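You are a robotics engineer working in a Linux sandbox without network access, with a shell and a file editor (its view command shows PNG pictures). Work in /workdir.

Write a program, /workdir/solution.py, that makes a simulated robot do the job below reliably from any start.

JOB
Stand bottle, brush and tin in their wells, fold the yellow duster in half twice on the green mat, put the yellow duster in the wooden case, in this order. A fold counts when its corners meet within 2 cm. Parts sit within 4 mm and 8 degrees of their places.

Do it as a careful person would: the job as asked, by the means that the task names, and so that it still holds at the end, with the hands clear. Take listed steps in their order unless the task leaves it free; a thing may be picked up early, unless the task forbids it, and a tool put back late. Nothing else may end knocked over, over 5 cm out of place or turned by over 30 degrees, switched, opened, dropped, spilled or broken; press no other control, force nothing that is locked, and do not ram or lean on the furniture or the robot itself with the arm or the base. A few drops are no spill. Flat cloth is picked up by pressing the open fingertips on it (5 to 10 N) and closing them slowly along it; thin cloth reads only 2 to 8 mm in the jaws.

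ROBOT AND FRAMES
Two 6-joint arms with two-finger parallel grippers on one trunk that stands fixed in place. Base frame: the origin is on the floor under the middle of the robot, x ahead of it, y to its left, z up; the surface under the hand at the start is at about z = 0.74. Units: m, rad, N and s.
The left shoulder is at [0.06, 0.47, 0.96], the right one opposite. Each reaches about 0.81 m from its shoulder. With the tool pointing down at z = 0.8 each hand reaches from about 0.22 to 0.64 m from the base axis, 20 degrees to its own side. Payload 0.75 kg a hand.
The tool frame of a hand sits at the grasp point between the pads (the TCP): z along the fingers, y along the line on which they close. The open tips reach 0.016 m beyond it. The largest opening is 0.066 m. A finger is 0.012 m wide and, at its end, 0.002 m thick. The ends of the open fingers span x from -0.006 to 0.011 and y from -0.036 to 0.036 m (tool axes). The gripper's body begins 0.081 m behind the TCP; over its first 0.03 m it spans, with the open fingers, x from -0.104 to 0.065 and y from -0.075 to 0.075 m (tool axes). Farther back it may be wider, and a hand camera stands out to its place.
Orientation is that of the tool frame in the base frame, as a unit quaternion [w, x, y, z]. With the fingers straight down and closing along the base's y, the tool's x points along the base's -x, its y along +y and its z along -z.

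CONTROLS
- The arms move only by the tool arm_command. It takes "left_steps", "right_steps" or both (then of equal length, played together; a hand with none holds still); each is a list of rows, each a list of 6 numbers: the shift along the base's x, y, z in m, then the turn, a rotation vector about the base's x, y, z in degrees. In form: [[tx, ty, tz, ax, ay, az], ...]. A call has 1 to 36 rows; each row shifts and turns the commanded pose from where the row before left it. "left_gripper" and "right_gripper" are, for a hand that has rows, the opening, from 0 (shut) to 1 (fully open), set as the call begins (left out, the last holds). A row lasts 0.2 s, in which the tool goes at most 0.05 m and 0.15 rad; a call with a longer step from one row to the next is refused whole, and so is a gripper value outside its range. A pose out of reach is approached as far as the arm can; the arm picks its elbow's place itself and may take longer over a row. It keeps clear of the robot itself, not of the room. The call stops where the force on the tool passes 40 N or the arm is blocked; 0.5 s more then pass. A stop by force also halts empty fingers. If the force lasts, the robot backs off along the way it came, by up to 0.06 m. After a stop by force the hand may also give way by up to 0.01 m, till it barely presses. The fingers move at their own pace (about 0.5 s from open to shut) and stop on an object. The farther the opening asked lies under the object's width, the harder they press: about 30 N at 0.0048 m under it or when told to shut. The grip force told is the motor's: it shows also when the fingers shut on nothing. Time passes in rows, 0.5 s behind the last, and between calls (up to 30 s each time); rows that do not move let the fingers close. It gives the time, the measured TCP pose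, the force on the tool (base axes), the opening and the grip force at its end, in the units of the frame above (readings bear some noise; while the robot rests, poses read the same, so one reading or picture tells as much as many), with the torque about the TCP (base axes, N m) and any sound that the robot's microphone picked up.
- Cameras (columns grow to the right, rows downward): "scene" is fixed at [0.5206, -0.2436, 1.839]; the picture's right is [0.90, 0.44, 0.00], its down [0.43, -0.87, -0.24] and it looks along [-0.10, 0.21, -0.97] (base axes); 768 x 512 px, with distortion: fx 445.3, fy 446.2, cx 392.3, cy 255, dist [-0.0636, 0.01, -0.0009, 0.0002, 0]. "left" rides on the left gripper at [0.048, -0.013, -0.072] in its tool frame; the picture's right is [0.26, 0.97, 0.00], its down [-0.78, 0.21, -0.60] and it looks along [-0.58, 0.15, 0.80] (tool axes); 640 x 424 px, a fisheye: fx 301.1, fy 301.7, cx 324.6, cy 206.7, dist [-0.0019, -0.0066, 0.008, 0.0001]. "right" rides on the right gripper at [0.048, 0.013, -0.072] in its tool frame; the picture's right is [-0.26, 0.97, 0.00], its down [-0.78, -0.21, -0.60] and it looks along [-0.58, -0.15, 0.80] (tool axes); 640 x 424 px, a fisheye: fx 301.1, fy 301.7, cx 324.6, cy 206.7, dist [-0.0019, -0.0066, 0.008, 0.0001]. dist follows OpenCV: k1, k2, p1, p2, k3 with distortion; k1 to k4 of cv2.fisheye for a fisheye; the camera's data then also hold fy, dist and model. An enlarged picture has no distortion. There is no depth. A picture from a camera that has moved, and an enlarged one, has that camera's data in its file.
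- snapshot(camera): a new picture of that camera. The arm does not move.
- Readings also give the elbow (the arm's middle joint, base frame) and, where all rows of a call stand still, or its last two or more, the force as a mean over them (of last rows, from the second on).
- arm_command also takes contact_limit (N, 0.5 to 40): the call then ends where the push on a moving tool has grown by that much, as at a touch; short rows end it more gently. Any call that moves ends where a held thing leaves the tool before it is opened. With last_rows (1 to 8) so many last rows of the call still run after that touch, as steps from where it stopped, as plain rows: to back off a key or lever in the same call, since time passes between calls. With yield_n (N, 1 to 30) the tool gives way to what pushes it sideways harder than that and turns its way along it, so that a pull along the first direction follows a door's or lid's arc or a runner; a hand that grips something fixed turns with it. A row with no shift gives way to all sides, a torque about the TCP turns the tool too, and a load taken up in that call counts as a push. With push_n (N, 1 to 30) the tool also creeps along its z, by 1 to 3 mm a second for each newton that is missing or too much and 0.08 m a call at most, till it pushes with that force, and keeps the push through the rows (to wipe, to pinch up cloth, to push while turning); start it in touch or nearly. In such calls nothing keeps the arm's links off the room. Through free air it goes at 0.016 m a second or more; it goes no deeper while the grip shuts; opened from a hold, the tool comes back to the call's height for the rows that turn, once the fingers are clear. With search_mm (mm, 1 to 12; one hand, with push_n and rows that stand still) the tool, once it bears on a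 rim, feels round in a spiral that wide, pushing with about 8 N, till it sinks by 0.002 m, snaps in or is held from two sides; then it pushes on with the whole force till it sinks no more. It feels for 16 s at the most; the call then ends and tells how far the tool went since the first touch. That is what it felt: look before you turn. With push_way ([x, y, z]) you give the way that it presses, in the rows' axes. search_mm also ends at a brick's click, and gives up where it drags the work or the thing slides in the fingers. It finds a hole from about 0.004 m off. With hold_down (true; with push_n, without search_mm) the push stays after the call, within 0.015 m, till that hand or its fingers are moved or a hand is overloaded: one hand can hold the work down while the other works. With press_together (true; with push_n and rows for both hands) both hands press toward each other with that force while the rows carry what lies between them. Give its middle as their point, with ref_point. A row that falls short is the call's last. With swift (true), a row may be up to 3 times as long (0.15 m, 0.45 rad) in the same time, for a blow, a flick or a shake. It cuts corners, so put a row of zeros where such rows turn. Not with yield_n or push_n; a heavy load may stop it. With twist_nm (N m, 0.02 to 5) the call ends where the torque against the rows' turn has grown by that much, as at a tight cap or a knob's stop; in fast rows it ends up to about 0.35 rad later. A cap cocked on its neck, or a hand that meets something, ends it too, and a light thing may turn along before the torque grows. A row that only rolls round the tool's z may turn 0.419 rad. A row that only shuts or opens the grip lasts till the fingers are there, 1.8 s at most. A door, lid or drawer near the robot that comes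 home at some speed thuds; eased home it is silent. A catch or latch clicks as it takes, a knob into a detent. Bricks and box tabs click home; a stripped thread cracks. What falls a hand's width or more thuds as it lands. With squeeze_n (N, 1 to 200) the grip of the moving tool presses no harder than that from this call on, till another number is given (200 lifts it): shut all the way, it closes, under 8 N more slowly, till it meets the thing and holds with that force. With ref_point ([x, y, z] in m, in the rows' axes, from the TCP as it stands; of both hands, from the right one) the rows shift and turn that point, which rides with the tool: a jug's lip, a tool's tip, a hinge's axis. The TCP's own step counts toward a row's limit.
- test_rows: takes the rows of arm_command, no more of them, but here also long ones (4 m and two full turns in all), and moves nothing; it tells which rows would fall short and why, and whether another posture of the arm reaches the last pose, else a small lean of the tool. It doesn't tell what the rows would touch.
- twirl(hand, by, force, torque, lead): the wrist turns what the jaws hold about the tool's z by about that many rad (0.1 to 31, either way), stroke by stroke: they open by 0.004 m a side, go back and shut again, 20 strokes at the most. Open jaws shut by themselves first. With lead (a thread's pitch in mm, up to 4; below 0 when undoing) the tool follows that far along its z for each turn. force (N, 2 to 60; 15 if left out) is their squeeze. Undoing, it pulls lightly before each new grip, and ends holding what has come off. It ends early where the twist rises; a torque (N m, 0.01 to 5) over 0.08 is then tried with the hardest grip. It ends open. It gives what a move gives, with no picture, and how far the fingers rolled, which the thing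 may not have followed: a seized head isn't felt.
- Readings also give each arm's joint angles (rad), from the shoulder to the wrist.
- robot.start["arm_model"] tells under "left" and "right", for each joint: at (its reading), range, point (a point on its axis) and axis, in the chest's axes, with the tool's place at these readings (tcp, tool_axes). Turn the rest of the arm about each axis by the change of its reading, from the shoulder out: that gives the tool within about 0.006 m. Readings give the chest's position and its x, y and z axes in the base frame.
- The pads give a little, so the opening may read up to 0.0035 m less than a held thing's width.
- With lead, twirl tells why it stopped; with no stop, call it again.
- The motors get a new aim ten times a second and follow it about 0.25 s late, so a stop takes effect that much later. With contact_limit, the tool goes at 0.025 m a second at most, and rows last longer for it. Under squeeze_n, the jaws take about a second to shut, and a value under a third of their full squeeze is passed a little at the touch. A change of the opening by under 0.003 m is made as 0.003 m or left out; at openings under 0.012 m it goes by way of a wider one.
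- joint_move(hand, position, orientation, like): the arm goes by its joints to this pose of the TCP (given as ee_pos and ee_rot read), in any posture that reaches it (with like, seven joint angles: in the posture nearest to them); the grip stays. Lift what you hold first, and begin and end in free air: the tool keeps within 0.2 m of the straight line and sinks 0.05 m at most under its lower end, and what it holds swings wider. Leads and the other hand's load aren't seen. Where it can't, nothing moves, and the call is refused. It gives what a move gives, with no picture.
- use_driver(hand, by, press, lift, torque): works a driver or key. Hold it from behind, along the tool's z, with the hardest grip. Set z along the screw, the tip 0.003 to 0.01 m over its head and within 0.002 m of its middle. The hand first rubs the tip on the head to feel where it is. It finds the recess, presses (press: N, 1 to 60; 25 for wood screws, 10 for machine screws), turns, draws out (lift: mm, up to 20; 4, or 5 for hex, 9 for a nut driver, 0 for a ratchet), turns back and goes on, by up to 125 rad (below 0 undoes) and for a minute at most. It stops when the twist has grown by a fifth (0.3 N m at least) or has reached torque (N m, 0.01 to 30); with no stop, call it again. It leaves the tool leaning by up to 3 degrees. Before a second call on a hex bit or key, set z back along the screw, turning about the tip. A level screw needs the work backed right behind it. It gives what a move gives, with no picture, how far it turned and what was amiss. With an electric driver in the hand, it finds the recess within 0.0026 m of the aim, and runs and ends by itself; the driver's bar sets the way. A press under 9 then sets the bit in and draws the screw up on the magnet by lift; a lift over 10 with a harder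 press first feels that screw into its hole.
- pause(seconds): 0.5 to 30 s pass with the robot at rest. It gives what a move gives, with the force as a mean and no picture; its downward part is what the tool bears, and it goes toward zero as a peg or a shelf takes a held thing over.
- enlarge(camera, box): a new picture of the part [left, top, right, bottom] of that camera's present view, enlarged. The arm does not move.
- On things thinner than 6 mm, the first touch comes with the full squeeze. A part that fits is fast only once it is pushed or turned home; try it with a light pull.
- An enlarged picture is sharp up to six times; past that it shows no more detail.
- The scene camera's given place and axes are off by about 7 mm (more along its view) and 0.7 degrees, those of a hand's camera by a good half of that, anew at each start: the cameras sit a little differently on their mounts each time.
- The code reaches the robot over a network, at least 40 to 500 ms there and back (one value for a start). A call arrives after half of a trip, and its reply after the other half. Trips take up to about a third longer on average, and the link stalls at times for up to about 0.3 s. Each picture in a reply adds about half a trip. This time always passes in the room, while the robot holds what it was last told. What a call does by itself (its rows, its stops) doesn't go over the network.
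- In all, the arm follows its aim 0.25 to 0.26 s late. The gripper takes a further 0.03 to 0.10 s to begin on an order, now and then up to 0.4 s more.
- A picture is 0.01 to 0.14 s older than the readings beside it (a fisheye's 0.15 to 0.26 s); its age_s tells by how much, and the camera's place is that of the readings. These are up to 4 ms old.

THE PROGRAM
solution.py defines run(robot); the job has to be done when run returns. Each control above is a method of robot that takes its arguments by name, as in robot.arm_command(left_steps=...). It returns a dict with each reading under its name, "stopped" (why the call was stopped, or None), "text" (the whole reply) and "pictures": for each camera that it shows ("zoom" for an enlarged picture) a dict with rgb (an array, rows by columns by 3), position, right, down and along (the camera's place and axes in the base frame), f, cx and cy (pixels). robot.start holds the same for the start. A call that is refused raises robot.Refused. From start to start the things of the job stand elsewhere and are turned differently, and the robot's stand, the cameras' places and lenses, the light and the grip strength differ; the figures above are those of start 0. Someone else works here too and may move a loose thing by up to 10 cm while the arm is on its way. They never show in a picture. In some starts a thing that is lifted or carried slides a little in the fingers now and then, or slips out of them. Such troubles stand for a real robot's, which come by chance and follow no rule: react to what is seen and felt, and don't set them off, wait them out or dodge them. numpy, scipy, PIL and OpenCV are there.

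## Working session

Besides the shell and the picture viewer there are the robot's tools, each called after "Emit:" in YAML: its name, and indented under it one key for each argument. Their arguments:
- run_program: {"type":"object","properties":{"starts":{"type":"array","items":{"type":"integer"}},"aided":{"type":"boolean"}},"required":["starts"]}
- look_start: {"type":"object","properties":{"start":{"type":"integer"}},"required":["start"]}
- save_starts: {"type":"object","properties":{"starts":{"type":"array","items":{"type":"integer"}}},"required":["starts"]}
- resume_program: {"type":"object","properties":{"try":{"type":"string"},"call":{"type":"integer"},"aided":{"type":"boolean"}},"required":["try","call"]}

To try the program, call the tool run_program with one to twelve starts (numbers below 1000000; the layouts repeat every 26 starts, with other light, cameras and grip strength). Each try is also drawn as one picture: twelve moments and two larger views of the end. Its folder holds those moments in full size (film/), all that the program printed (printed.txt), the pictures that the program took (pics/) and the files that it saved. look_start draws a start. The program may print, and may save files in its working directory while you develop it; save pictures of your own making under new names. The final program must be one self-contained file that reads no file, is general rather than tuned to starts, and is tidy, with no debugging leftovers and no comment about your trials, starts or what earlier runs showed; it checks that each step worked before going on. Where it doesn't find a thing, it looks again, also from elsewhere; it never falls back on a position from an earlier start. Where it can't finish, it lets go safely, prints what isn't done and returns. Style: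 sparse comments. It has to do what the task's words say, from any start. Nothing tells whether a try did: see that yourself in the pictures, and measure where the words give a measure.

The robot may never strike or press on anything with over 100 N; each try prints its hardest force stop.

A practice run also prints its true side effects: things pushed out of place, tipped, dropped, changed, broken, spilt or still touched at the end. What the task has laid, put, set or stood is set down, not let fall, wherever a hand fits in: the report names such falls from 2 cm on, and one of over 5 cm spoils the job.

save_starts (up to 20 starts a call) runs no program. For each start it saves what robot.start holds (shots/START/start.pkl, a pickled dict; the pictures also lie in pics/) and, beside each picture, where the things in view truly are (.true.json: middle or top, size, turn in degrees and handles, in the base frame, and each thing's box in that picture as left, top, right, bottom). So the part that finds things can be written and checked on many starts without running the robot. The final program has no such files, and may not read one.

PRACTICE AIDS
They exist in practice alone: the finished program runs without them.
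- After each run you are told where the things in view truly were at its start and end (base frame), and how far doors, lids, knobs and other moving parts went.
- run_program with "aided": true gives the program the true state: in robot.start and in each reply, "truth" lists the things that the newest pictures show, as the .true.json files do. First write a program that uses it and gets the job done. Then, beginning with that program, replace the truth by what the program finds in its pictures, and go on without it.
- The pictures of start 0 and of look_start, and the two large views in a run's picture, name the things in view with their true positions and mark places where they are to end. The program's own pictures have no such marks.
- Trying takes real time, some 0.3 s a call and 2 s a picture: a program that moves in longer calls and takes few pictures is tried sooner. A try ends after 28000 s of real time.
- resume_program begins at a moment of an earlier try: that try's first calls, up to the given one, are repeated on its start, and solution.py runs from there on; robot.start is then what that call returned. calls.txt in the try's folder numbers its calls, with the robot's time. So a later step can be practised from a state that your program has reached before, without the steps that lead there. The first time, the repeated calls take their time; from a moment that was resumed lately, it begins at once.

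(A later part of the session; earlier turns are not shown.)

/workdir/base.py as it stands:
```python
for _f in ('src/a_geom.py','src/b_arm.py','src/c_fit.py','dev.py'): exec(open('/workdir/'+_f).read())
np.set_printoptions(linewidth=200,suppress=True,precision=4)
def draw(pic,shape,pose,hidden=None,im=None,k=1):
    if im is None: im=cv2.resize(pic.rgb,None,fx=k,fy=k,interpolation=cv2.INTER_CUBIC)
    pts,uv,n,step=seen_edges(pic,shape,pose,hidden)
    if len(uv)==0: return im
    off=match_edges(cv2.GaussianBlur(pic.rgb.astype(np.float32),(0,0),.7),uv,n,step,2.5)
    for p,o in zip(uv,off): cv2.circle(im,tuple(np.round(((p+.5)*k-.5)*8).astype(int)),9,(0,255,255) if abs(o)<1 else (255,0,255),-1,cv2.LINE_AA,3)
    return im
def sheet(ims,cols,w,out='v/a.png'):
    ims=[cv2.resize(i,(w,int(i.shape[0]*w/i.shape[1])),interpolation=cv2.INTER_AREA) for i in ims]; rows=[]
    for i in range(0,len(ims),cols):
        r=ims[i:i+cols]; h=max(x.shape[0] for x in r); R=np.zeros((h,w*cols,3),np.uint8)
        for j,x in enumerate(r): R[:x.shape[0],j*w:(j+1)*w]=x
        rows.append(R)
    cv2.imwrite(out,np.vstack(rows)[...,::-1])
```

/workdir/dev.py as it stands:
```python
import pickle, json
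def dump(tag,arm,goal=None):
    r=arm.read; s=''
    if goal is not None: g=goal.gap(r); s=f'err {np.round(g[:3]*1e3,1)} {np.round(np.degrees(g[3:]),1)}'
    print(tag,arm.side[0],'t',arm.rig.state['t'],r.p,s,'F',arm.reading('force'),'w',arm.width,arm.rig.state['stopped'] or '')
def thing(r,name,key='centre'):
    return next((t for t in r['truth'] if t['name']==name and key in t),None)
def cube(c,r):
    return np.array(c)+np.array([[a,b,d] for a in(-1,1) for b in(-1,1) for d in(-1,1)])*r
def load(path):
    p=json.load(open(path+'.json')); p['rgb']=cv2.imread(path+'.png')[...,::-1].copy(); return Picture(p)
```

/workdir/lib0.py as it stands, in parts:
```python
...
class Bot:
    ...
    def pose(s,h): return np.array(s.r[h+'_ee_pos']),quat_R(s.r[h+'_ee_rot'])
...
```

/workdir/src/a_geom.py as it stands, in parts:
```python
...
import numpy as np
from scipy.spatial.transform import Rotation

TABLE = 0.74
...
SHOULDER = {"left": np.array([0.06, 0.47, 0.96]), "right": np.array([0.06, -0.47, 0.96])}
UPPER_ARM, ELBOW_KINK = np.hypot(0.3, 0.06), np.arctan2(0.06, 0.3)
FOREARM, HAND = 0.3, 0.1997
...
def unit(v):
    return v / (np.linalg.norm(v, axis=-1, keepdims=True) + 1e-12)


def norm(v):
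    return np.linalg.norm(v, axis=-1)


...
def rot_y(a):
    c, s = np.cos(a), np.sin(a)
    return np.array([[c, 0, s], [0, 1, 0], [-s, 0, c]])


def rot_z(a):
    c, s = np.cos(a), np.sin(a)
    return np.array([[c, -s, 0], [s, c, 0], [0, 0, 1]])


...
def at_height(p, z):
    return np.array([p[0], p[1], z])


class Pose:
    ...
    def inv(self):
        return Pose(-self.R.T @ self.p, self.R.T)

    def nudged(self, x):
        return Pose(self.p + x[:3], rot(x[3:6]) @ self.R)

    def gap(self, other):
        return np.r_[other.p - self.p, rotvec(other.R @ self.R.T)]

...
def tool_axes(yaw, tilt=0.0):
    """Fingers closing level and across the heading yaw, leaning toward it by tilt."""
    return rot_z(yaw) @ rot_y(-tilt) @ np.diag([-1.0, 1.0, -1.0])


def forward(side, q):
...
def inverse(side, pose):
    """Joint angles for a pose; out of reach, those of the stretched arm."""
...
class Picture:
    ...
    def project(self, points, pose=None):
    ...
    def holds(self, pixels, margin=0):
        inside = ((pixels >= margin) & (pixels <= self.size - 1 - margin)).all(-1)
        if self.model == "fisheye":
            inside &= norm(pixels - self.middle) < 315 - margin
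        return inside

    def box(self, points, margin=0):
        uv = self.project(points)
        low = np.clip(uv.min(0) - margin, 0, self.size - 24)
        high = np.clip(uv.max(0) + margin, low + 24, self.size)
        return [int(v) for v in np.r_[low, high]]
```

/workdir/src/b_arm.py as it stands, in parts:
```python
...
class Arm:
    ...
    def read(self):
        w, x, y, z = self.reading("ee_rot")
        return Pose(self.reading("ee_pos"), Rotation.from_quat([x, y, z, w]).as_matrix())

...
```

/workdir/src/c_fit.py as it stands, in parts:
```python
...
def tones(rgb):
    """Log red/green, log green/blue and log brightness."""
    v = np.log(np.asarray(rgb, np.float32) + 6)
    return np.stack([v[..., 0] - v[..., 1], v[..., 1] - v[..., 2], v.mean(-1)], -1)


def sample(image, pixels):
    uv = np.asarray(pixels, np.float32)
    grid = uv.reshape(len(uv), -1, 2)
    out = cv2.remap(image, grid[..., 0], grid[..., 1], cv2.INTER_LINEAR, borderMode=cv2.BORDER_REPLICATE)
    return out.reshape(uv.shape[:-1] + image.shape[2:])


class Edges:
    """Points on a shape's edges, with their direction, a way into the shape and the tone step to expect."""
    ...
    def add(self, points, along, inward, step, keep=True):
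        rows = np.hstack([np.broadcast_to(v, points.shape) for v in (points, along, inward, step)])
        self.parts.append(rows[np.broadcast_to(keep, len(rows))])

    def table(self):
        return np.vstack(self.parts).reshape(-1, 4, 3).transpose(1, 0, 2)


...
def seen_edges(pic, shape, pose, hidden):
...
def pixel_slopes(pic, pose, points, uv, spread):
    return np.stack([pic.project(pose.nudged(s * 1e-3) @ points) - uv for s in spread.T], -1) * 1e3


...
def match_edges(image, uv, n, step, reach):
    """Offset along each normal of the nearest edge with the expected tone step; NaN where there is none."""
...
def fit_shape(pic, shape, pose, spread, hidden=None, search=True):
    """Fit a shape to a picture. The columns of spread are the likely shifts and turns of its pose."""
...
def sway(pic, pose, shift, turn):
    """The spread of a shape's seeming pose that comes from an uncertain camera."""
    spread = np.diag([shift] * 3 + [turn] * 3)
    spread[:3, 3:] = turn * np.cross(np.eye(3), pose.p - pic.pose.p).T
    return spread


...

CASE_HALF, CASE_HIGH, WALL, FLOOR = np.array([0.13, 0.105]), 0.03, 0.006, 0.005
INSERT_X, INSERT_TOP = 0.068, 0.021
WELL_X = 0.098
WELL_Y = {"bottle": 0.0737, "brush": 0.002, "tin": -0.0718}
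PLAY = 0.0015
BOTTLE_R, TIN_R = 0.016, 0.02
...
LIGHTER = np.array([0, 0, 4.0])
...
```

```bash
cd /workdir; python3 - <<'EOF'
s=open('src/c_fit.py').read()
s=s.replace('np.array([0.13, 0.105]), 0.03, 0.006, 0.005','np.array([0.13, 0.105]), 0.028, 0.006, 0.005').replace('0.068, 0.021','0.0672, 0.019').replace('WELL_X = 0.098','WELL_X = 0.097').replace('{"bottle": 0.0737, "brush": 0.002, "tin": -0.0718}','{"bottle": 0.0735, "brush": 0.0019, "tin": -0.0716}').replace('PLAY = 0.0015','PLAY = 0.0013')
open('src/c_fit.py','w').write(s)
EOF
cat > t10.py <<'EOF'
from base import *
from scipy.optimize import least_squares
np.set_printoptions(precision=1)
def grav(side,q):
    out=[]
    def U(q):
        T=forward(side,q); w=T.p-T.R[:,2]*HAND; e=(rot_y(q[1])@[.06,0,.3])[2]
        return 9.81*(0.8*e*.65+0.32*e+.85*(e+w[2]-.96)/2*1+.1*(w[2]-.96)+0.75*((T@[-.015,0,-.11])[2]-.96))
    return np.array([-(U(q+d*1e-5)-U(q))/1e-5 for d in np.eye(6)])
for f,cy in (('runs/005_start16/cal_5009.pkl',.11),('runs/005_start3/cal_2375.pkl',.16)):
  C=Pose([.525,cy,.74]); log=pickle.load(open(f,'rb'))
  for side in ('left','right'):
    D=[]; qp=None
    for e in log:
        if e['tag']!='cal' or e['h']!=side: continue
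        c=Picture(e['pic']); F=fit_shape(c,case_shape,C,sway(c,C,.008,.045)); r=e['r']; w,x,y,z=r[side+'_ee_rot']
        T=Pose(r[side+'_ee_pos'],Rotation.from_quat([x,y,z,w]).as_matrix()); q=inverse(side,T)
        way=np.sign(q-qp) if qp is not None else np.zeros(6); qp=q
        if F.share<.55: continue
        cov=np.linalg.inv(F.info+np.eye(6))+np.diag([.0005]*3+[.001]*3)**2
        D.append((q,forward(side,q).inv()@c.pose,c.pose.inv()@F.pose,c.pose.R,np.linalg.cholesky(np.linalg.inv(cov)).T,grav(side,q),way))
    for name,act in (('none',[]),('off',range(12)),('off+sag',range(18)),('off+sag+lash',range(24)),('off+sag+lash+way',range(30))):
        sig=np.r_[[.03]*6,[.003]*3,[.006]*3,[0,.003,.006,.03,.03,.03],[0]+[.015]*5,[.01]*6]; m=np.zeros(30); m[list(act)]=1; sig=sig*m
        def res(u,raw=False):
            x=u*sig; out=[]
            for q,M,rel,Rc,L,g,way in D:
                cam=forward(side,q+x[:6]+x[12:18]*g+x[18:24]*np.tanh(g/.05)+x[24:30]*way)@M.nudged(x[6:12])
                gp=C.gap(cam@rel); gp=np.r_[Rc@cam.R.T@gp[:3],Rc@cam.R.T@gp[3:]]
                if raw: out.append((cam@M.inv()).gap(C@rel.inv()@M.inv()))
                else: out.append(L@gp)
            return np.array(out) if raw else np.r_[np.ravel(out),u*2]
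        u=least_squares(res,np.zeros(30),loss='soft_l1',f_scale=3).x; R=res(u,True); x=u*sig
        print(f[9:16],side,name,'chi %.1f'%np.sqrt(np.mean(res(u)[:-30]**2)),'rms mm',np.sqrt((R[:,:3]**2).mean(0))*1e3,'deg',np.degrees(np.sqrt((R[:,3:]**2).mean(0))))
        if name in('off','off+sag+lash+way'): print('      off',x[:6]*1e3,'mount',x[6:12]*1e3,*(['sag',x[12:18]*1e3,'lash',x[18:24]*1e3,'way',x[24:]*1e3] if name!='off' else []))
EOF
python3 t10.py
```

```text
start16 left none chi 6.7 rms mm [2.5 3.6 2.9] deg [0.8 1.1 0.8]
start16 left off chi 1.0 rms mm [1.2 1.1 2.3] deg [0.2 0.4 0.2]
      off [ -3.9   3.9  -2.7  20.4   4.5 -20.7] mount [ 4.7  1.   0.3  0.3 -6.7 -1.1]
start16 left off+sag chi 1.0 rms mm [1.  1.1 2.3] deg [0.2 0.4 0.2]
start16 left off+sag+lash chi 1.0 rms mm [1.  1.1 2.3] deg [0.2 0.4 0.2]
start16 left off+sag+lash+way chi 1.0 rms mm [1.  1.1 2.2] deg [0.2 0.4 0.2]
      off [ -4.6   5.7  -1.1  20.7   5.3 -21.4] mount [ 4.9  1.5  0.1  0.8 -6.5 -1.2] sag [-0.  -0.2 -1.  -3.4  4.3  0.3] lash [ 0.   1.4 -0.3  0.2 -0.7  1.5] way [-0.6  0.4  0.  -0.4 -0.4 -1.5]
start16 right none chi 6.6 rms mm [1.4 2.3 4.2] deg [0.5 0.8 0.6]
start16 right off chi 0.7 rms mm [1.1 0.9 2.1] deg [0.1 0.2 0.1]
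      off [ -8.2   6.2  -5.6  21.    7.9 -24.9] mount [ 2.4 -0.5  1.7 -3.1 -1.6 -0.7]
start16 right off+sag chi 0.7 rms mm [1.  0.9 2.1] deg [0.1 0.2 0.1]
start16 right off+sag+lash chi 0.7 rms mm [1.1 0.9 2.1] deg [0.1 0.2 0.1]
start16 right off+sag+lash+way chi 0.7 rms mm [1.1 0.9 2.1] deg [0.1 0.2 0.1]
      off [ -8.3   4.9  -8.6  21.1   6.1 -25. ] mount [ 2.4 -0.5  1.7 -3.2 -1.2 -0.7] sag [-0.  -0.   1.6  1.6 -1.1  0.1] lash [ 0.   1.2 -2.1 -1.2  0.9  0.3] way [-0.1 -0.4 -0.5 -0.   0.   0.2]
start3/ left none chi 18.9 rms mm [4.7 8.1 6. ] deg [1.5 2.5 1.8]
start3/ left off chi 1.4 rms mm [1.8 1.5 2.4] deg [0.2 0.5 0.2]
      off [-28.    4.3  -7.9  58.  -10.3 -18.9] mount [-3.7 -1.1  0.3  1.7 -4.1 -0.4]
start3/ left off+sag chi 1.1 rms mm [1.4 1.5 2.6] deg [0.2 0.4 0.2]
start3/ left off+sag+lash chi 1.0 rms mm [1.4 1.5 2.6] deg [0.2 0.4 0.2]
start3/ left off+sag+lash+way chi 1.0 rms mm [1.4 1.5 2.5] deg [0.2 0.4 0.2]
      off [-26.4  -1.8  -7.3  58.4 -10.6 -18. ] mount [-4.5 -2.1  0.5  1.4 -5.9 -0.2] sag [-0.   0.4  1.7 20.5 -5.3  1.1] lash [ 0.  -0.4 -1.8 -0.7  0.   5.3] way [ 1.3  0.4  0.2  1.9 -0.5  1.7]
start3/ right none chi 11.9 rms mm [2.3 5.2 2.3] deg [2.2 2.6 1.6]
start3/ right off chi 0.9 rms mm [0.9 1.1 2.3] deg [0.2 0.3 0.1]
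      off [-14.2  -2.2   2.1  45.4  -4.    8.7] mount [ 3.8 -1.1 -2.7 -8.7 -5.1  0.7]
start3/ right off+sag chi 0.8 rms mm [1.2 1.  2.2] deg [0.2 0.3 0.2]
start3/ right off+sag+lash chi 0.8 rms mm [1.2 1.  2.2] deg [0.2 0.3 0.2]
start3/ right off+sag+lash+way chi 0.8 rms mm [1.2 1.  2.2] deg [0.2 0.3 0.2]
      off [-13.9  -9.9   3.9  44.9  -6.2   9.5] mount [ 3.2 -1.2 -1.4 -8.9 -3.9  0.7] sag [-0.   0.4  1.2  2.   4.1 -0.2] lash [-0.  -2.4  1.  -0.2 -1.5 -0.7] way [ 0.1 -0.3 -0.6 -0.2  0.3  0.3]
```

```bash
cd /workdir; cat > t11.py <<'EOF'
from base import *
ims=[]
for n,w in (('004_start16/pics/008_left',.066),('004_start16/pics/021_left',0)):
    c=load('runs/'+n)
    M=Pose([.048,-.013,-.072],np.array([[.26,.97,0],[-.78,.21,-.6],[-.58,.15,.8]]).T); u,_,v=np.linalg.svd(M.R); M.R=u@v
    c.pose=M.nudged(np.array([4.7,1,.3,.3,-6.7,-1.1])/1e3)
    im=cv2.resize(((c.rgb/255.)**.5*255).astype(np.uint8),None,fx=1.3,fy=1.3)
    for sg in (1,-1):
        if w==0 and sg==1: continue
        for z in np.arange(-.06,.021,.01):
            l=np.linspace([-.04,sg*w/2,z],[.03,sg*w/2,z],12); cv2.polylines(im,[np.round(c.project(l)*1.3*8).astype(np.int32)],False,(0,255,255) if abs(z)>1e-6 else (255,0,0),1,cv2.LINE_AA,3)
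        for x in np.arange(-.04,.031,.01):
            l=np.linspace([x,sg*w/2,-.06],[x,sg*w/2,.02],12); cv2.polylines(im,[np.round(c.project(l)*1.3*8).astype(np.int32)],False,(0,255,255) if abs(x)>1e-6 else (255,0,0),1,cv2.LINE_AA,3)
    ims.append(im)
sheet(ims,2,832)
EOF
python3 t11.py
```

```text
(no output)
```

View /workdir/v/a.png

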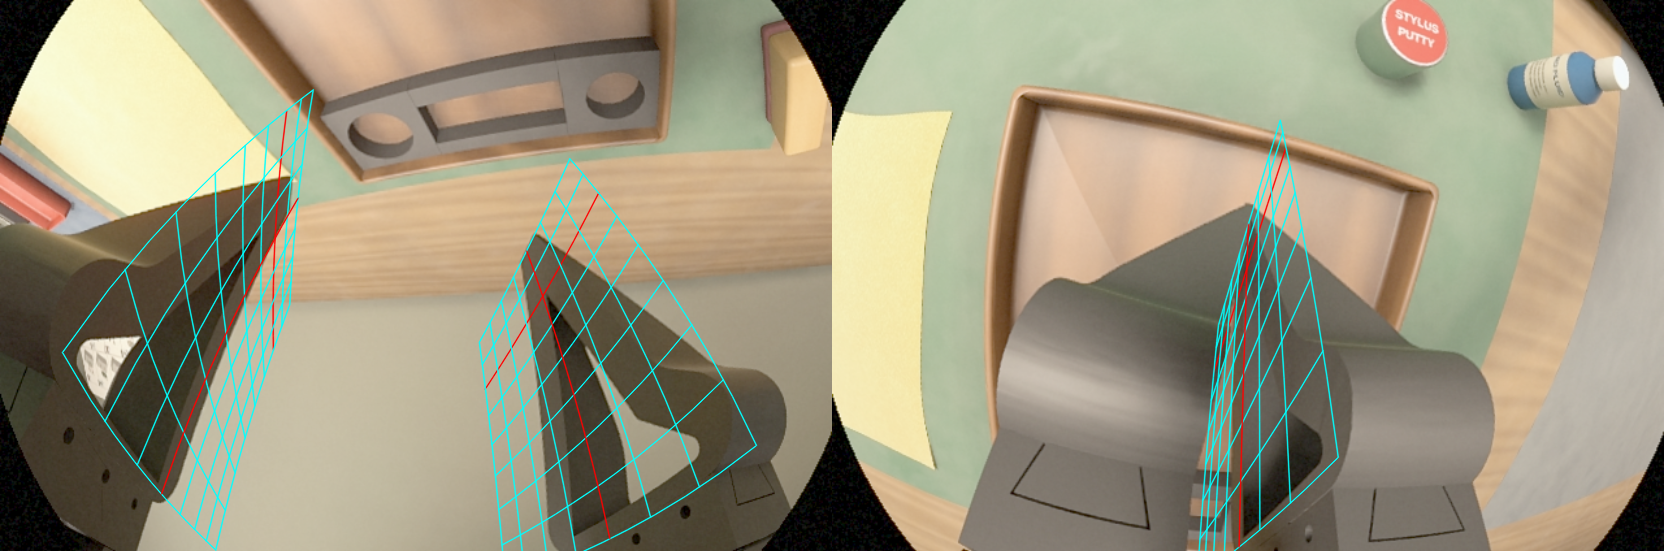

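```bash
cd /workdir; cat > t12.py <<'EOF'
from base import *
from scipy.optimize import least_squares
np.set_printoptions(precision=1)
DARKER=np.array([0,0,-2.5])
def shape_for(g,w):
    def shape(eye):
        e=Edges()
        for s in (1,-1):
            a0=np.array([g[0],g[1],g[8]]); a1=np.array([g[2],g[3],-.045]); b0=np.array([g[4],g[5],g[8]]); b1=np.array([g[6],g[7],-.025]); t1=np.array([g[4],g[1],g[8]])
            for p,q,n,inw in ((a0,a1,22,[1,0,0]),(b0,b1,22,[-1,0,0]),(a0,t1,8,[0,0,-1])):
                pts=(np.linspace(p,q,n+2)[1:-1]+[0,w/2,0])*[1,s,1]
                e.add(pts,unit((q-p)*[1,s,1]),np.array(inw,float),DARKER)
        return e
    return shape
g=np.array([-.002,0,-.013,0,.011,.002,.018,.022,.016])
pics=[]
for s in range(26):
    d=pickle.load(open(f'shots/{s}/start.pkl','rb'))
    for side in SHOULDER:
        w,x,y,z=d[side+'_ee_rot']; T=Pose(d[side+'_ee_pos'],Rotation.from_quat([x,y,z,w]).as_matrix())
        c=Picture(d['pictures'][side]); c.pose=T.inv()@c.pose; pics.append((c,cv2.GaussianBlur(c.rgb.astype(np.float32),(0,0),.7)))
print(np.mean([c.pose.p for c,_ in pics[::2]],0)*1e3,np.std([c.pose.p for c,_ in pics[::2]],0)*1e3,np.mean([c.pose.R for c,_ in pics[::2]],0).T.round(4).tolist())
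for it in range(5):
    H=np.zeros((9,9)); b=np.zeros(9); sh=[]; ims=[]; offs=[]
    for c,img in pics:
        S=sway(c,Pose(),.003,.005); F=fit_shape(c,shape_for(g,.066),Pose(),S); P=F.pose; sh.append(F.share); offs.append(c.pose.gap(P.inv()@c.pose))
        pts,uv,n,step=seen_edges(c,shape_for(g,.066),P,None)
        if len(pts)!=104: continue
        off=match_edges(img,uv,n,step,8 if it<3 else 3); ok=np.isfinite(off)
        Jg=np.stack([((c.project(P@shape_for(g+d*1e-6,.066)(0).table()[0])-uv)*n).sum(1)/1e-6 for d in np.eye(9)],1)[ok]
        Jp=np.einsum('ijk,ij->ik',pixel_slopes(c,P,pts,uv,S),n)[ok]; u0=np.linalg.solve(S,Pose().gap(P)); off=off[ok]+Jp@u0; w=.25/(1+((off-Jp@u0)/3)**2)
        W=np.linalg.inv(np.diag(1/w)+Jp@Jp.T); H+=Jg.T@W@Jg; b+=Jg.T@W@off
        if len(ims)<4: ims.append(draw(c,shape_for(g,.066),P))
    g=g+np.linalg.solve(H+np.eye(9)*1e4,b); print(np.mean(sh).round(2),np.min(sh).round(2),g*1e3,'mount mean',np.mean(offs,0)*1e3,'sd',np.std(offs,0)*1e3)
for f in ('runs/005_start16/cal_5009.pkl','runs/005_start3/cal_2375.pkl'):
    for e in [e for e in pickle.load(open(f,'rb')) if e['tag']=='cal'][::6]:
        r=e['r']; side=e['h']; w,x,y,z=r[side+'_ee_rot']; T=Pose(r[side+'_ee_pos'],Rotation.from_quat([x,y,z,w]).as_matrix())
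        c=Picture(e['pic']); c.pose=T.inv()@c.pose; F=fit_shape(c,shape_for(g,.066),Pose(),sway(c,Pose(),.003,.005)); print(f[9:16],side,round(F.share,2),c.pose.gap(F.pose.inv()@c.pose)*1e3)
sheet(ims,4,400)
EOF
python3 t12.py
```

```text
[ 48.3 -12.8 -72.4] [0.3 0.3 0.2] [[0.2561, 0.9666, 0.0], [-0.7759, 0.2056, -0.5965], [-0.5766, 0.1528, 0.8026]]
0.67 0.54 [  3.2  -3.1 -14.2   1.1  12.1  -0.1  18.8  13.    6.8] mount mean [ 1.   0.6  3.5 -0.2  1.7  0.5] sd [3.3 2.2 2.3 1.2 0.7 2.2]
0.95 0.86 [  5.4  -4.5 -12.4   0.4  13.6  -1.9  19.4  10.5   3.9] mount mean [-0.1  0.4  0.2 -0.3  0.1  0.3] sd [3.1 2.4 2.9 1.3 1.1 2.4]
0.99 0.92 [  5.8  -4.8 -11.7   0.   13.9  -2.2  19.6   9.8   3.2] mount mean [-0.   0.4  0.  -0.8  0.   0.3] sd [3.1 2.5 2.9 2.2 1.2 2.8]
0.99 0.92 [  5.9  -4.9 -11.5  -0.   14.   -2.3  19.7   9.7   3. ] mount mean [-0.   0.3  0.  -0.8 -0.   0.3] sd [3.  2.6 2.9 2.2 1.2 2.8]
0.99 0.92 [  5.9  -4.9 -11.5  -0.1  14.   -2.3  19.7   9.7   3. ] mount mean [-0.   0.3  0.  -0.8 -0.   0.3] sd [3.  2.6 2.9 2.2 1.2 2.8]
start16 left 1.0 [ 4.1  3.9 -1.   0.  -0.5 -1. ]
start16 left 0.99 [ 4.   3.6 -1.4  0.8 -0.5 -1.6]
start16 left 1.0 [ 4.1  3.4 -1.  -0.1 -0.6 -0.7]
start16 right 0.99 [ 1.4 -2.1  2.1  0.3  1.4  0.4]
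start16 right 0.98 [ 1.5 -2.3  2.2 -0.4  1.3  0.8]
start16 right 0.98 [ 1.7 -1.8  2.5 -1.   1.5  1.6]
start3/ left 1.0 [-4.1  0.5 -0.8  0.5 -0.9 -1.5]
start3/ left 0.99 [-4.8  0.7 -0.7 -0.7 -1.6 -0.8]
start3/ left 0.97 [-4.4  0.9 -0.8  0.3 -1.4 -1. ]
start3/ right 0.95 [ 2.1 -1.2 -0.9 -2.   0.3  2. ]
start3/ right 1.0 [ 2.7 -2.2 -1.2 -0.3  1.   0.4]
start3/ right 0.99 [ 2.4 -1.4 -1.  -1.9  0.1  1.4]
```

View /workdir/v/a.png

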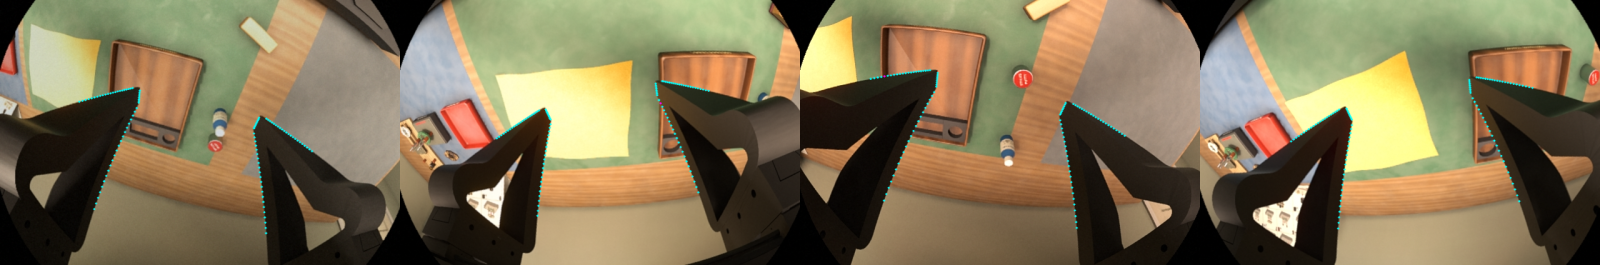

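```bash
cd /workdir; cat > src/b_arm.py <<'EOF'


# ---------------------------------------------------------------- arms

JOINT_PLAY = np.array([0.5, 0.5, 1.0, 2.0, 2.0, 3.0]) / 1e3
FULL_OPEN = 0.066


def friction_leads(q):
    """How far the command has to lead joints that turn back, and joints that turn ahead."""
    wrist = UPPER_ARM * np.sin(q[1] + ELBOW_KINK) + FOREARM * np.sin(q[1] + q[2])
    hand = HAND * (np.sin(q[1] + q[2]) * np.cos(q[4]) + np.cos(q[1] + q[2]) * np.sin(q[4]) * np.cos(q[3]))
    return np.array([[-2.0, -3 - 74 * wrist - 23 * hand, -14.0, -3.0, -3.5, -3.5],
                     [1.5, 9 - 26 * wrist - 25 * hand, -1.0, 3.0, 3.5, 3.0]]) / 1e3


def slack(q):
    """How far a posture is from the stretched arm, the straight wrist and the joints' ends (rad)."""
    return min(q[2] - 0.5, 2.9 - q[2], q[4] - 0.3, 2.1 - q[4], 2.9 - abs(q[3]), 2.9 - abs(q[5]), 1.15 - q[1])


class Arm:
    """One arm. Poses and joint angles are the true ones: the readings corrected by the surveyed offsets."""

    def __init__(self, rig, side):
        self.rig, self.side = rig, side
        self.sign = 1 if side == "left" else -1
        self.offsets, self.mount_error = np.zeros(6), np.zeros(6)
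        self.mount = self.read.inv() @ Picture(rig.state["pictures"][side]).told
        self.way, self.learned = np.zeros(6), np.zeros((2, 6))
        self.command, self.q = self.read, self.joints

    def reading(self, name):
        return self.rig.state[f"{self.side}_{name}"]

    @property
    def read(self):
        w, x, y, z = self.reading("ee_rot")
        return Pose(self.reading("ee_pos"), Rotation.from_quat([x, y, z, w]).as_matrix())

    @property
    def joints(self):
        return inverse(self.side, self.read) + self.offsets

    @property
    def pose(self):
        return forward(self.side, self.joints)

    @property
    def aim(self):
        return forward(self.side, self.q)

    @property
    def width(self):
        return self.reading("grip_width")

    @property
    def camera(self):
        return self.mount.nudged(self.mount_error)

    def rebase(self, learn=True):
        """Take up the path from where the arm has got to; a free arm also shows its friction."""
        self.q = self.joints
        lead = inverse(self.side, self.command) + self.offsets - self.q
        back, ahead = friction_leads(self.q) + self.learned
        way = 2 * (lead - back) / np.maximum(ahead - back, 1e-3) - 1
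        if learn:
            way = np.where(np.abs(self.way) == 1, self.way * 2, way)
            self.learned += [(way < -1) * (lead - back), (way > 1) * (lead - ahead)]
            overlap = np.maximum(np.diff(friction_leads(self.q) + self.learned, axis=0)[0] * -1 + 1e-3, 0)
            self.learned += [-overlap * (way > 1), overlap * (way < -1)]
        self.way = np.clip(way, -1, 1)

    def resync(self):
        self.command = self.read
        self.learned[:] = 0
        self.rebase(learn=False)

    def commands(self, path):
        out = []
        for q in path:
            self.way = np.clip(self.way + (q - self.q) / JOINT_PLAY, -1, 1)
            self.q = q
            back, ahead = friction_leads(q) + self.learned
            out.append(forward(self.side, q - self.offsets + back + (ahead - back) * (self.way + 1) / 2))
        return out

    def line(self, poses, step=0.04):
        """Joint path along straight lines through the poses."""
        path, last = [], self.aim
        for pose in poses:
            gap = last.gap(pose)
            n = int(max(norm(gap[:3]) / step, norm(gap[3:]) / min(0.12, 6 * step))) + 1
            path += [inverse(self.side, last.nudged(gap * (i + 1) / n)) for i in range(n)]
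            last = pose
        return path

    def swing(self, pose, step=0.04):
        """Joint path straight through joint space."""
        goal = inverse(self.side, pose)
        fine = [forward(self.side, q) for q in np.linspace(self.q, goal, 9)]
        gaps = np.array([a.gap(b) for a, b in zip(fine, fine[1:])])
        n = int(8 * max(norm(gaps[:, :3]).max() / step, norm(gaps[:, 3:]).max() / min(0.13, 4 * step))) + 1
        return list(np.linspace(self.q, goal, n + 1)[1:])

    def follow(self, poses, step=0.04, free=True, **options):
        if free:
            self.rebase()
        return self.rig.play({self: self.line(poses, step)}, **options)

    def settle(self, pose, within=0.001, tries=4):
        for _ in range(tries):
            gap = self.pose.gap(pose)
            if norm(gap[:3]) < within and norm(gap[3:]) < 0.012:
                break
            self.follow([pose], 0.01)

    def grip(self, width, rows=1, **options):
        return self.rig.play({self: [self.q] * rows}, grips={self: width}, **options)

    def look(self, points=None):
        """A picture from this hand, enlarged on the points if there are any."""
        pic = Picture(self.rig.robot.snapshot(camera=self.side)["pictures"][self.side])
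        pic.q = inverse(self.side, pic.told @ self.mount.inv())
        pic.tool = forward(self.side, pic.q + self.offsets)
        pic.pose = pic.tool @ self.camera
        return pic


class Rig:
    def __init__(self, robot):
        self.robot, self.state = robot, robot.start
        self.left, self.right = self.arms = Arm(self, "left"), Arm(self, "right")
        self.overview = Picture(robot.start["pictures"]["scene"])

    def play(self, paths, grips=None, rest=0, **options):
        """Run joint paths side by side; returns why they were stopped, or None."""
        n = max(len(path) for path in paths.values()) + rest
        poses = {arm: arm.commands(path + path[-1:] * (n - len(path))) for arm, path in paths.items()}
        rows = {arm: [] for arm in paths}
        for i in range(n):
            gaps = {arm: arm.command.gap(poses[arm][i]) for arm in paths}
            parts = int(max(max(norm(g[:3]) / 0.049, norm(g[3:]) / 0.147) for g in gaps.values())) + 1
            for arm, g in gaps.items():
                rows[arm] += [[round(float(v) / parts, 7) for v in np.r_[g[:3], np.degrees(g[3:])]]] * parts
                arm.command = poses[arm][i]
        options.update({arm.side + "_gripper": float(np.clip(w / FULL_OPEN, 0, 1)) for arm, w in (grips or {}).items()})
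        for i in range(0, len(next(iter(rows.values()))), 36):
            self.state = self.robot.arm_command(**{a.side + "_steps": r[i:i + 36] for a, r in rows.items()}, **options)
            if self.state["stopped"]:
                for arm in paths:
                    arm.resync()
                return self.state["stopped"]
        return None

    def travel(self, goals, step=0.04, **options):
        for arm in goals:
            arm.rebase()
        return self.play({arm: arm.swing(pose, step) for arm, pose in goals.items()}, **options)

    def park(self, *arms, **options):
        return self.travel({a: Pose([0.24, a.sign * 0.66, 1.0], tool_axes(a.sign * 0.3)) for a in arms or self.arms},
                           **options)

    def look(self, points=None):
        """A picture from the scene camera, enlarged on the points if there are any."""
        if points is None:
            pic = Picture(self.robot.snapshot(camera="scene")["pictures"]["scene"])
        else:
            pic = Picture(self.robot.enlarge(camera="scene", box=self.overview.box(points, 3))["pictures"]["zoom"])
        pic.pose = self.overview.pose
        return pic
EOF
cat > src/d_survey.py <<'EOF'


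# ---------------------------------------------------------------- finding the case, and surveying the robot on it

def corners_of(middle, half):
    signs = np.array([[a, b, c] for a in (-1, 1) for b in (-1, 1) for c in (-1, 1)])
    return np.asarray(middle, float) + signs * half


class TopView:
    """A picture redrawn on a level plane; rows run along x, columns along y."""

    def __init__(self, pic, low, high, z, cell):
        self.low, self.z, self.cell = np.array(low[:2], float), z, cell
        x, y = np.meshgrid(np.arange(low[0], high[0], cell), np.arange(low[1], high[1], cell), indexing="ij")
        self.points = np.stack([x, y, 0 * x + z], -1)
        self.pixels = pic.project(self.points)
        self.seen = pic.holds(self.pixels) & ((self.points - pic.pose.p) @ pic.pose.R[:, 2] > 0)
        self.rgb = sample(pic.rgb, self.pixels)

    def point(self, column, row):
        return np.r_[self.low + self.cell * np.array([row, column]), self.z]


def case_guesses(pic):
    view = TopView(pic, [0.1, -0.5], [0.9, 0.6], TABLE + INSERT_TOP, 0.004)
    red, warm, _ = tones(cv2.GaussianBlur(view.rgb, (0, 0), 0.7)).transpose(2, 0, 1)
    green = np.clip((0.1 - red) / 0.12, 0, 1)
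    wood = np.clip((red + warm - 0.42) / 0.2, 0, 1) * np.clip((red - 0.15) / 0.1, 0, 1)
    foam = (1 - green) * np.clip((0.62 - red - warm) / 0.15, 0, 1)
    x, y = np.mgrid[-46:47, -46:47] * view.cell
    found = []
    for yaw in np.radians(np.arange(0, 360, 10)):
        u, v = x * np.cos(yaw) + y * np.sin(yaw), y * np.cos(yaw) - x * np.sin(yaw)
        out = np.maximum(np.abs(u) - CASE_HALF[0], np.abs(v) - CASE_HALF[1])
        holes = (np.abs(u - WELL_X) < 0.019) & (np.abs(v) < 0.092)
        zones = [(green, (out > 0.005) & (out < 0.02)), (wood, (out < -0.008) & (u < INSERT_X - 0.006)),
                 (foam, (out < -WALL) & (u > INSERT_X) & ~holes)]
        score = sum(cv2.filter2D(m * view.seen, -1, (z / z.sum()).astype(np.float32), borderType=0) for m, z in zones)
        _, best, _, at = cv2.minMaxLoc(score)
        found.append((best, Pose(at_height(view.point(*at), TABLE), rot_z(yaw))))
    return [pose for _, pose in sorted(found, key=lambda f: -f[0])[:4]]


def level_spread(shift, turn):
    return np.array([shift, shift, 0, 0, 0, turn])


def finger_shape(eye):
    edges = Edges()
    lines = [([5.9, 28.1, 3], [-11.5, 32.9, -45], 22, [1, 0, 0]), ([14, 30.7, 3], [19.7, 42.7, -25], 22, [-1, 0, 0]),
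             ([5.9, 28.1, 3], [14, 28.1, 3], 8, [0, 0, -1])]
    for mirror in ([1e-3, 1e-3, 1e-3], [1e-3, -1e-3, 1e-3]):
        for a, b, n, inward in lines:
            points = np.linspace(a, b, n + 2)[1:-1] * mirror
            edges.add(points, unit(points[1] - points[0]), inward, -0.6 * LIGHTER)
    return edges


def finger_mask(pic, width, grow=0.002):
    """Where the fingers hide the view of their hand's camera."""
    mask = np.zeros(pic.rgb.shape[:2], np.uint8)
    blade = np.array([[-1.5, 0, 16], [8.5, 0, 16], [8.5, 2, 16], [-17, 0, -58], [-17, 25, -58], [19, 0, -40],
                      [19, 22, -40]]) / 1e3
    root = corners_of([0.009, 0.015, -0.053], [0.026, 0.012, 0.008])
    for mirror in ([1, 1, 1], [1, -1, 1]):
        for part in (blade, root):
            points = (part + [0, width / 2, 0]) * mirror
            points = (points[:, None] + corners_of([0, 0, 0], grow)).reshape(-1, 3)
            hull = cv2.convexHull(np.clip(pic.project(pic.tool @ points), -3e3, 3e3).astype(np.int32))
            cv2.fillConvexPoly(mask, hull, 255)
    return mask


class Survey:
    """Joint offsets, camera mounts and the case's place, adjusted together to all sights of the case."""

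    SPREAD = np.r_[([0.015, 0.008, 0.008, 0.04, 0.02, 0.03] + [0.003] * 3 + [0.005] * 3) * 2,
                   [0.005] * 3, [0.008] * 3, 0.05, 0.05, 0.2]

    def __init__(self, rig, case):
        self.rig, self.first, self.case = rig, case, case
        self.sights, self.u = [], np.zeros(len(self.SPREAD))

    def add(self, pic, fit, arm=None, fingers=False):
        axes = np.kron(np.eye(2), pic.pose.R)
        doubt = np.linalg.inv(axes.T @ fit.info @ axes + np.eye(6)) + np.diag([0.0005] * 3 + [0.001] * 3) ** 2
        weights = np.linalg.cholesky(np.linalg.inv(doubt)).T
        self.sights.append((arm, arm and pic.q, fingers, pic.pose.inv() @ fit.pose, weights))

    def unpack(self, u):
        x = u * self.SPREAD
        return ({arm: x[12 * i:12 * i + 12] for i, arm in enumerate(self.rig.arms)},
                self.rig.overview.told.nudged(x[24:30]), self.first.nudged(np.r_[x[30:32], 0, 0, 0, x[32]]))

    def misfit(self, u):
        errors, overview, case = self.unpack(u)
        out = [u]
        for arm, q, fingers, seen, weights in self.sights:
            camera = arm.mount.nudged(errors[arm][6:]) if arm else overview
            if arm and not fingers:
                camera = forward(arm.side, q + errors[arm][:6]) @ camera
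            out.append(weights @ seen.gap(camera.inv() @ (Pose() if fingers else case)))
        return np.concatenate(out)

    def solve(self):
        self.u = least_squares(self.misfit, self.u, loss="soft_l1", f_scale=2.5, max_nfev=12).x
        errors, self.rig.overview.pose, self.case = self.unpack(self.u)
        for arm, x in errors.items():
            arm.q = arm.q + x[:6] - arm.offsets
            arm.offsets, arm.mount_error = x[:6], x[6:]

    def views(self, arm, count=5):
        """Reachable poses, as unlike as can be, from which the hand sees the case."""
        rng = np.random.default_rng(0)
        options = []
        for _ in range(700):
            axes = tool_axes(rng.uniform(-1.7, 1.7), rng.uniform(-0.15, 0.5)) @ rot_z(rng.uniform(-0.3, 0.3))
            sight = axes @ arm.mount.R @ unit(np.array([0, -0.33, 1]))
            eye = self.case @ [0.02, 0, 0] + rng.uniform(-0.04, 0.04, 3) * [1, 1, 0]
            eye = eye + sight * rng.uniform(0.21, 0.3) / min(sight[2], -0.1)
            pose = Pose(eye - axes @ arm.mount.p, axes)
            q = inverse(arm.side, pose)
            if slack(q) > 0.1 and pose.p[2] > TABLE + 0.14 and pose.p[0] > 0.27 and sight[2] < -0.55:
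                options.append(q)
        options, chosen = np.array(options), []
        while len(options) and len(chosen) < count:
            others = np.array(chosen or [options.mean(0)])
            chosen.append(options[norm(options[:, None] - others).min(1).argmax()])
        return [forward(arm.side, q) for q in sorted(chosen, key=lambda q: q[5])]

    def run(self):
        pic = self.rig.look(self.case @ corners_of([0, 0, 0.015], [0.15, 0.12, 0.015]))
        fit = fit_shape(pic, case_shape, self.case, sway(pic, self.case, 0.005, 0.008))
        if fit.share > 0.4:
            self.add(pic, fit)
        for arm in self.rig.arms[::-1]:
            for pose in self.views(arm):
                self.rig.travel({arm: pose}, rest=1)
                pic = arm.look()
                fit = fit_shape(pic, case_shape, self.case, sway(pic, self.case, 0.008, 0.045), finger_mask(pic, arm.width))
                print('sight', arm.side, round(fit.share, 2), fit.count)
                if fit.share > 0.55 and fit.count > 150:
                    self.add(pic, fit, arm)
                fit = fit_shape(pic, finger_shape, pic.tool, sway(pic, pic.tool, 0.003, 0.004))
                if fit.share > 0.8:
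                    self.add(pic, fit, arm, fingers=True)
            self.solve()
            self.rig.park(arm)


def find_case(rig):
    pic = rig.look()
    fits = [fit_shape(pic, case_shape, pose, level_spread(0.008, 0.08)) for pose in case_guesses(pic)]
    best = max(fits, key=lambda fit: fit.share)
    print('case', best.share, best.pose.p, best.pose.yaw)
    return best.pose if best.share > 0.4 else None
EOF
sed -i 's/^from scipy.spatial.transform import Rotation/from scipy.optimize import least_squares\nfrom scipy.spatial.transform import Rotation/' src/a_geom.py
sed -i "s#('src/a_geom.py','src/b_arm.py','src/c_fit.py','dev.py')#sorted(__import__('glob').glob('src/[a-y]_*.py'))+['dev.py']#" base.py
sed -i 's/r=arm.read; s=/r=arm.pose; s=/; s/,r.p,s,/,r.p.round(4),s,/' dev.py
cat > mk.sh <<'EOF'
#!/bin/bash
cd /workdir; cat src/[a-y]_*.py dev.py "$1" > solution.py; python3 -m py_compile solution.py
EOF
chmod +x mk.sh
cat > t13.py <<'EOF'
from base import *
import time
for s in range(26):
    d=pickle.load(open(f'shots/{s}/start.pkl','rb')); T={'truth':json.load(open(f'shots/{s}/pics/000_scene.true.json'))['things']}
    C=np.array(thing(T,'wooden case','top')['top'])+[.029,0,-.005]
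    pic=Picture(d['pictures']['scene']); t=time.time()
    fits=[fit_shape(pic, case_shape, pose, level_spread(0.008, 0.08)) for pose in case_guesses(pic)]; b=max(fits,key=lambda f:f.share)
    print(s,'%.2f'%b.share,np.round((b.pose.p-C)[:2]*1e3),'%.1f'%np.degrees(b.pose.yaw),end=' | ' if s%4!=3 else '\n')
print(time.time()-t)
EOF
python3 t13.py
cat > e2.py <<'EOF'
def run(robot):
    rig=Rig(robot); rig.park()
    sv=Survey(rig,find_case(rig)); sv.run()
    np.set_printoptions(precision=1,suppress=True,linewidth=200)
    for a in rig.arms: print(a.offsets*1e3,a.mount_error*1e3)
    print('case',sv.case.p*1e3,np.degrees(sv.case.yaw),'scene',rig.overview.told.gap(rig.overview.pose)*1e3,'chi',np.sqrt(np.mean(sv.misfit(sv.u)**2)))
    out=[]
    for a in rig.arms:
        P=Pose([.4,a.sign*.2,.95],tool_axes(-a.sign*.5,.1)); rig.travel({a:P})
        for w in (.066,.05,.035,.02,0):
            a.grip(w,rows=3); p=a.look(); out.append((a.side,a.width,p.rgb,p.focal,p.middle,p.dist,a.camera.p,a.camera.R))
        a.grip(.066)
        rig.park(a)
    pickle.dump(out,open('sweep.pkl','wb'))
    a=rig.left; rng=np.random.default_rng(0)
    P=Pose([.6,.2,.87],tool_axes(-.4,.3)); rig.travel({a:P})
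    for i in range(8):
        P=P+rng.uniform(-1,1,3)*.005; e=[]
        for k in range(4):
            a.follow([P],step=0.01); e.append((a.pose.p-P.p)*1e3)
        print(*e)
EOF
./mk.sh e2.py
```

```text
0 0.81 [3. 3.] 0.4 | 1 0.88 [  4. -12.] -0.1 | 2 0.90 [-11.   4.] -0.4 | 3 0.88 [2. 4.] 0.8
4 0.84 [5. 7.] 0.6 | 5 0.90 [5. 7.] 0.0 | 6 0.74 [1. 8.] -1.1 | 7 0.84 [-16.   7.] -0.2
8 0.75 [13. -1.] -0.3 | 9 0.89 [-11.  -1.] 1.1 | 10 0.89 [  6. -11.] 0.9 | 11 0.90 [-6. -9.] -0.3
12 0.91 [  8. -17.] -0.4 | 13 0.90 [-1. -7.] -0.4 | 14 0.83 [ 6. 10.] -0.2 | 15 0.84 [4. 3.] 0.9
16 0.92 [ 13. -18.] 0.1 | 17 0.72 [ 8. -4.] 0.4 | 18 0.82 [-4. -2.] -0.0 | 19 0.78 [4. 6.] -0.3
20 0.89 [ 11. -17.] -0.4 | 21 0.55 [  1. -14.] -0.3 | 22 0.84 [-16.  10.] 0.2 | 23 0.95 [8. 3.] -0.2
24 0.88 [8. 3.] 0.5 | 25 0.91 [ 9. 14.] 0.5 | 0.7128939628601074
```

Emit:
run_program:
  starts: [3,10]
  aided: true

```text
start 3: the program ran to its end; ended at 126 s after 84 calls; force stops 0; side effects: none; picture: runs/008_start3/film.png
truly, at the start (base frame, m): fluid bottle middle [0.598, 0.371, 0.782], turned 158.0 degrees; record brush middle [0.685, 0.352, 0.759], turned 141.0 degrees; putty tin middle [0.308, 0.308, 0.757], turned 151.0 degrees; yellow duster middle [0.498, -0.175, 0.74], its own corners [[0.372, -0.02, 0.741], [0.362, -0.309, 0.741], [0.615, -0.323, 0.741], [0.625, -0.035, 0.743]], 100% lying open; green mat top [0.435, 0.02, 0.74], turned 90.0 degrees; wooden case top [0.496, 0.16, 0.745], turned -90.0 degrees
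truly, at the end (base frame, m): fluid bottle middle [0.598, 0.371, 0.782], turned 158.0 degrees; record brush middle [0.685, 0.352, 0.759], turned 141.0 degrees; putty tin middle [0.308, 0.308, 0.757], turned 151.0 degrees; yellow duster middle [0.498, -0.175, 0.74], its own corners [[0.372, -0.02, 0.741], [0.362, -0.309, 0.741], [0.615, -0.323, 0.741], [0.625, -0.035, 0.743]], 100% lying open; green mat top [0.435, 0.02, 0.74], turned 90.0 degrees; wooden case top [0.496, 0.16, 0.745], turned -90.0 degrees; wooden case middle [0.525, 0.16, 0.755], turned -90.0 degrees; switch spacer middle [0.475, -0.682, 0.807], turned -90.0 degrees; switch spacer middle [0.475, -0.618, 0.807], turned -90.0 degrees; green wafer middle [0.475, -0.65, 0.795], turned -90.0 degrees; switch spacer middle [0.475, -0.618, 0.783], turned -90.0 degrees; selector base middle [0.475, -0.65, 0.8], turned -90.0 degrees; new wafer middle [0.45, -0.845, 0.765], turned -90.0 degrees; scrap tray middle [0.49, -0.45, 0.752], turned -90.0 degrees; scale plate middle [0.545, -0.845, 0.764], turned -90.0 degrees; parking board middle [0.55, -0.845, 0.751], turned -90.0 degrees
case 0.8878143133462283 [0.52702015 0.16420838 0.74      ] 0.01102744880376692
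sight right 0.92 475
sight right 0.94 495
sight right 0.97 521
sight right 0.97 519
sight right 0.98 486
sight left 0.88 241
sight left 0.9 465
sight left 0.94 501
sight left 0.95 460
sight left 0.87 411
[-23.1   6.  -10.9  58.  -10.4 -13.7] [-4.7  0.8 -1.1  8.  -2.7  1.7]
[-14.5   0.3  -3.1  43.9  -5.7  18. ] [ 2.5 -2.1 -1.2 -5.6 -0.6 -3. ]
case [529.1 160.9 740. ] -0.2389843900171317 scene [  2.9  -1.1  -3.8   1.9  -2.9 -16.1] chi 0.8046014261447039
[0.6 0.1 0.5] [ 0.6 -1.1 -0.3] [-1.1  0.1 -0.9] [-0.5  0.9 -0.4]
[ -4.7   1.6 -11.3] [-0.3 -0.  -0.8] [0.9 0.2 1.4] [ 0.2 -1.5  1.8]
[0.5 0.6 0.8] [-0.2  0.9 -2.4] [-0.4  0.7 -2.9] [1.3 0.5 1.8]
[0.8 1.  0.7] [-1.   1.5 -3.4] [ 0.2 -0.1  2.7] [-0.  -0.5  1.8]
[-1.9  0.3 -3.1] [ 0.7 -0.2  0.5] [-0.2 -0.1 -0.2] [-0.6 -2.   0.7]
[-1.1 -1.8  1.1] [-0.5  0.9 -2.3] [0.2 1.2 1. ] [ 0.8 -0.5  0.4]
[ 1.6 -2.6  2. ] [ 0.   0.3 -0. ] [-0.6  0.7 -1. ] [-0.7  0.3 -1.1]
[ 0.  -0.3  0.4] [-1.1 -0.4  0.3] [ 0.4  0.4 -0.3] [ 0.1  0.5 -0.5]

start 10: the program ran to its end; ended at 122 s after 84 calls; force stops 0; side effects: none; picture: runs/008_start10/film.png
truly, at the start (base frame, m): fluid bottle middle [0.644, 0.43, 0.782], turned 54.0 degrees; record brush middle [0.479, 0.422, 0.759], turned 15.0 degrees; putty tin middle [0.575, 0.385, 0.757], turned -39.0 degrees; yellow duster middle [0.55, -0.104, 0.74], its own corners [[0.44, 0.063, 0.741], [0.401, -0.224, 0.741], [0.651, -0.264, 0.741], [0.691, 0.022, 0.743]], 100% lying open; green mat top [0.435, 0.07, 0.74], turned 90.0 degrees; wooden case top [0.496, 0.21, 0.745], turned -90.0 degrees; wooden case middle [0.525, 0.21, 0.755], turned -90.0 degrees
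truly, at the end (base frame, m): fluid bottle middle [0.644, 0.43, 0.782], turned 54.0 degrees; record brush middle [0.479, 0.422, 0.759], turned 15.0 degrees; putty tin middle [0.575, 0.385, 0.757], turned -39.0 degrees; yellow duster middle [0.55, -0.104, 0.74], its own corners [[0.44, 0.063, 0.741], [0.401, -0.224, 0.741], [0.651, -0.264, 0.741], [0.691, 0.022, 0.743]], 100% lying open; green mat top [0.435, 0.07, 0.74], turned 90.0 degrees; wooden case top [0.496, 0.21, 0.745], turned -90.0 degrees; wooden case middle [0.525, 0.21, 0.755], turned -90.0 degrees; switch spacer middle [0.475, -0.632, 0.807], turned -90.0 degrees; green wafer middle [0.475, -0.6, 0.795], turned -90.0 degrees; switch spacer middle [0.475, -0.568, 0.807], turned -90.0 degrees; switch spacer middle [0.475, -0.568, 0.783], turned -90.0 degrees; new wafer middle [0.45, -0.795, 0.765], turned -90.0 degrees; selector base middle [0.475, -0.6, 0.8], turned -90.0 degrees; scale plate middle [0.545, -0.795, 0.764], turned -90.0 degrees; parking board middle [0.55, -0.795, 0.751], turned -90.0 degrees
case 0.8835877862595419 [0.53082594 0.19854226 0.74      ] 0.015542133365396131
sight right 0.95 504
sight right 0.96 518
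sight right 0.97 524
sight right 0.98 528
sight right 0.97 523
sight left 0.94 246
sight left 0.98 493
sight left 0.98 456
sight left 0.95 507
sight left 0.84 377
[14.1  0.9 -0.5 10.  11.1 -9.1] [-0.2  1.8 -2.4  6.2  0.5  5.7]
[ 17.3   3.5   0.5   9.5 -54.7 -12.1] [ 1.2  0.7  2.7 -3.5  5.2 -2.6]
case [527.4 218.2 740. ] 0.6694613407909001 scene [ 0.6  7.3 -4.  12.7  3.  -1.3] chi 0.6717415605740713
[ 0.8 -1.5 -0.3] [-6.   2.  -8.9] [ 2.3 -0.8  2.5] [1.3 0.5 0.7]
[-1.5  1.  -1.3] [-1.5  0.3 -2.6] [ 0.4 -0.2  0.6] [ 0.4 -0.2 -1.6]
[-0.6 -0.  -1.3] [-0.1  0.5 -0.8] [0.9 0.4 2.9] [ 0.9  0.5 -1.6]
[-0.8  1.7 -1.7] [1.8 0.5 1.1] [ 0.9 -1.1  1.5] [ 0.2 -0.2 -1.1]
[-2.2 -0.7 -1.2] [-0.6 -1.6 -0.2] [ 0.7  1.1 -1.9] [1.4 0.6 4.2]
[-1.5 -0.1 -2.6] [ 3.6 -2.   5.2] [-0.8  2.1 -1.5] [-1.  -0.6 -0.6]
[ 1.  -0.   1.2] [-0.6  0.4 -0.9] [-1.3 -0.2 -2. ] [-1.   0.9 -1.7]
[-0.1  0.5 -1.1] [ 0.4 -1.   4.3] [-2.   2.  -3.1] [-1.8  2.9 -3.8]
```

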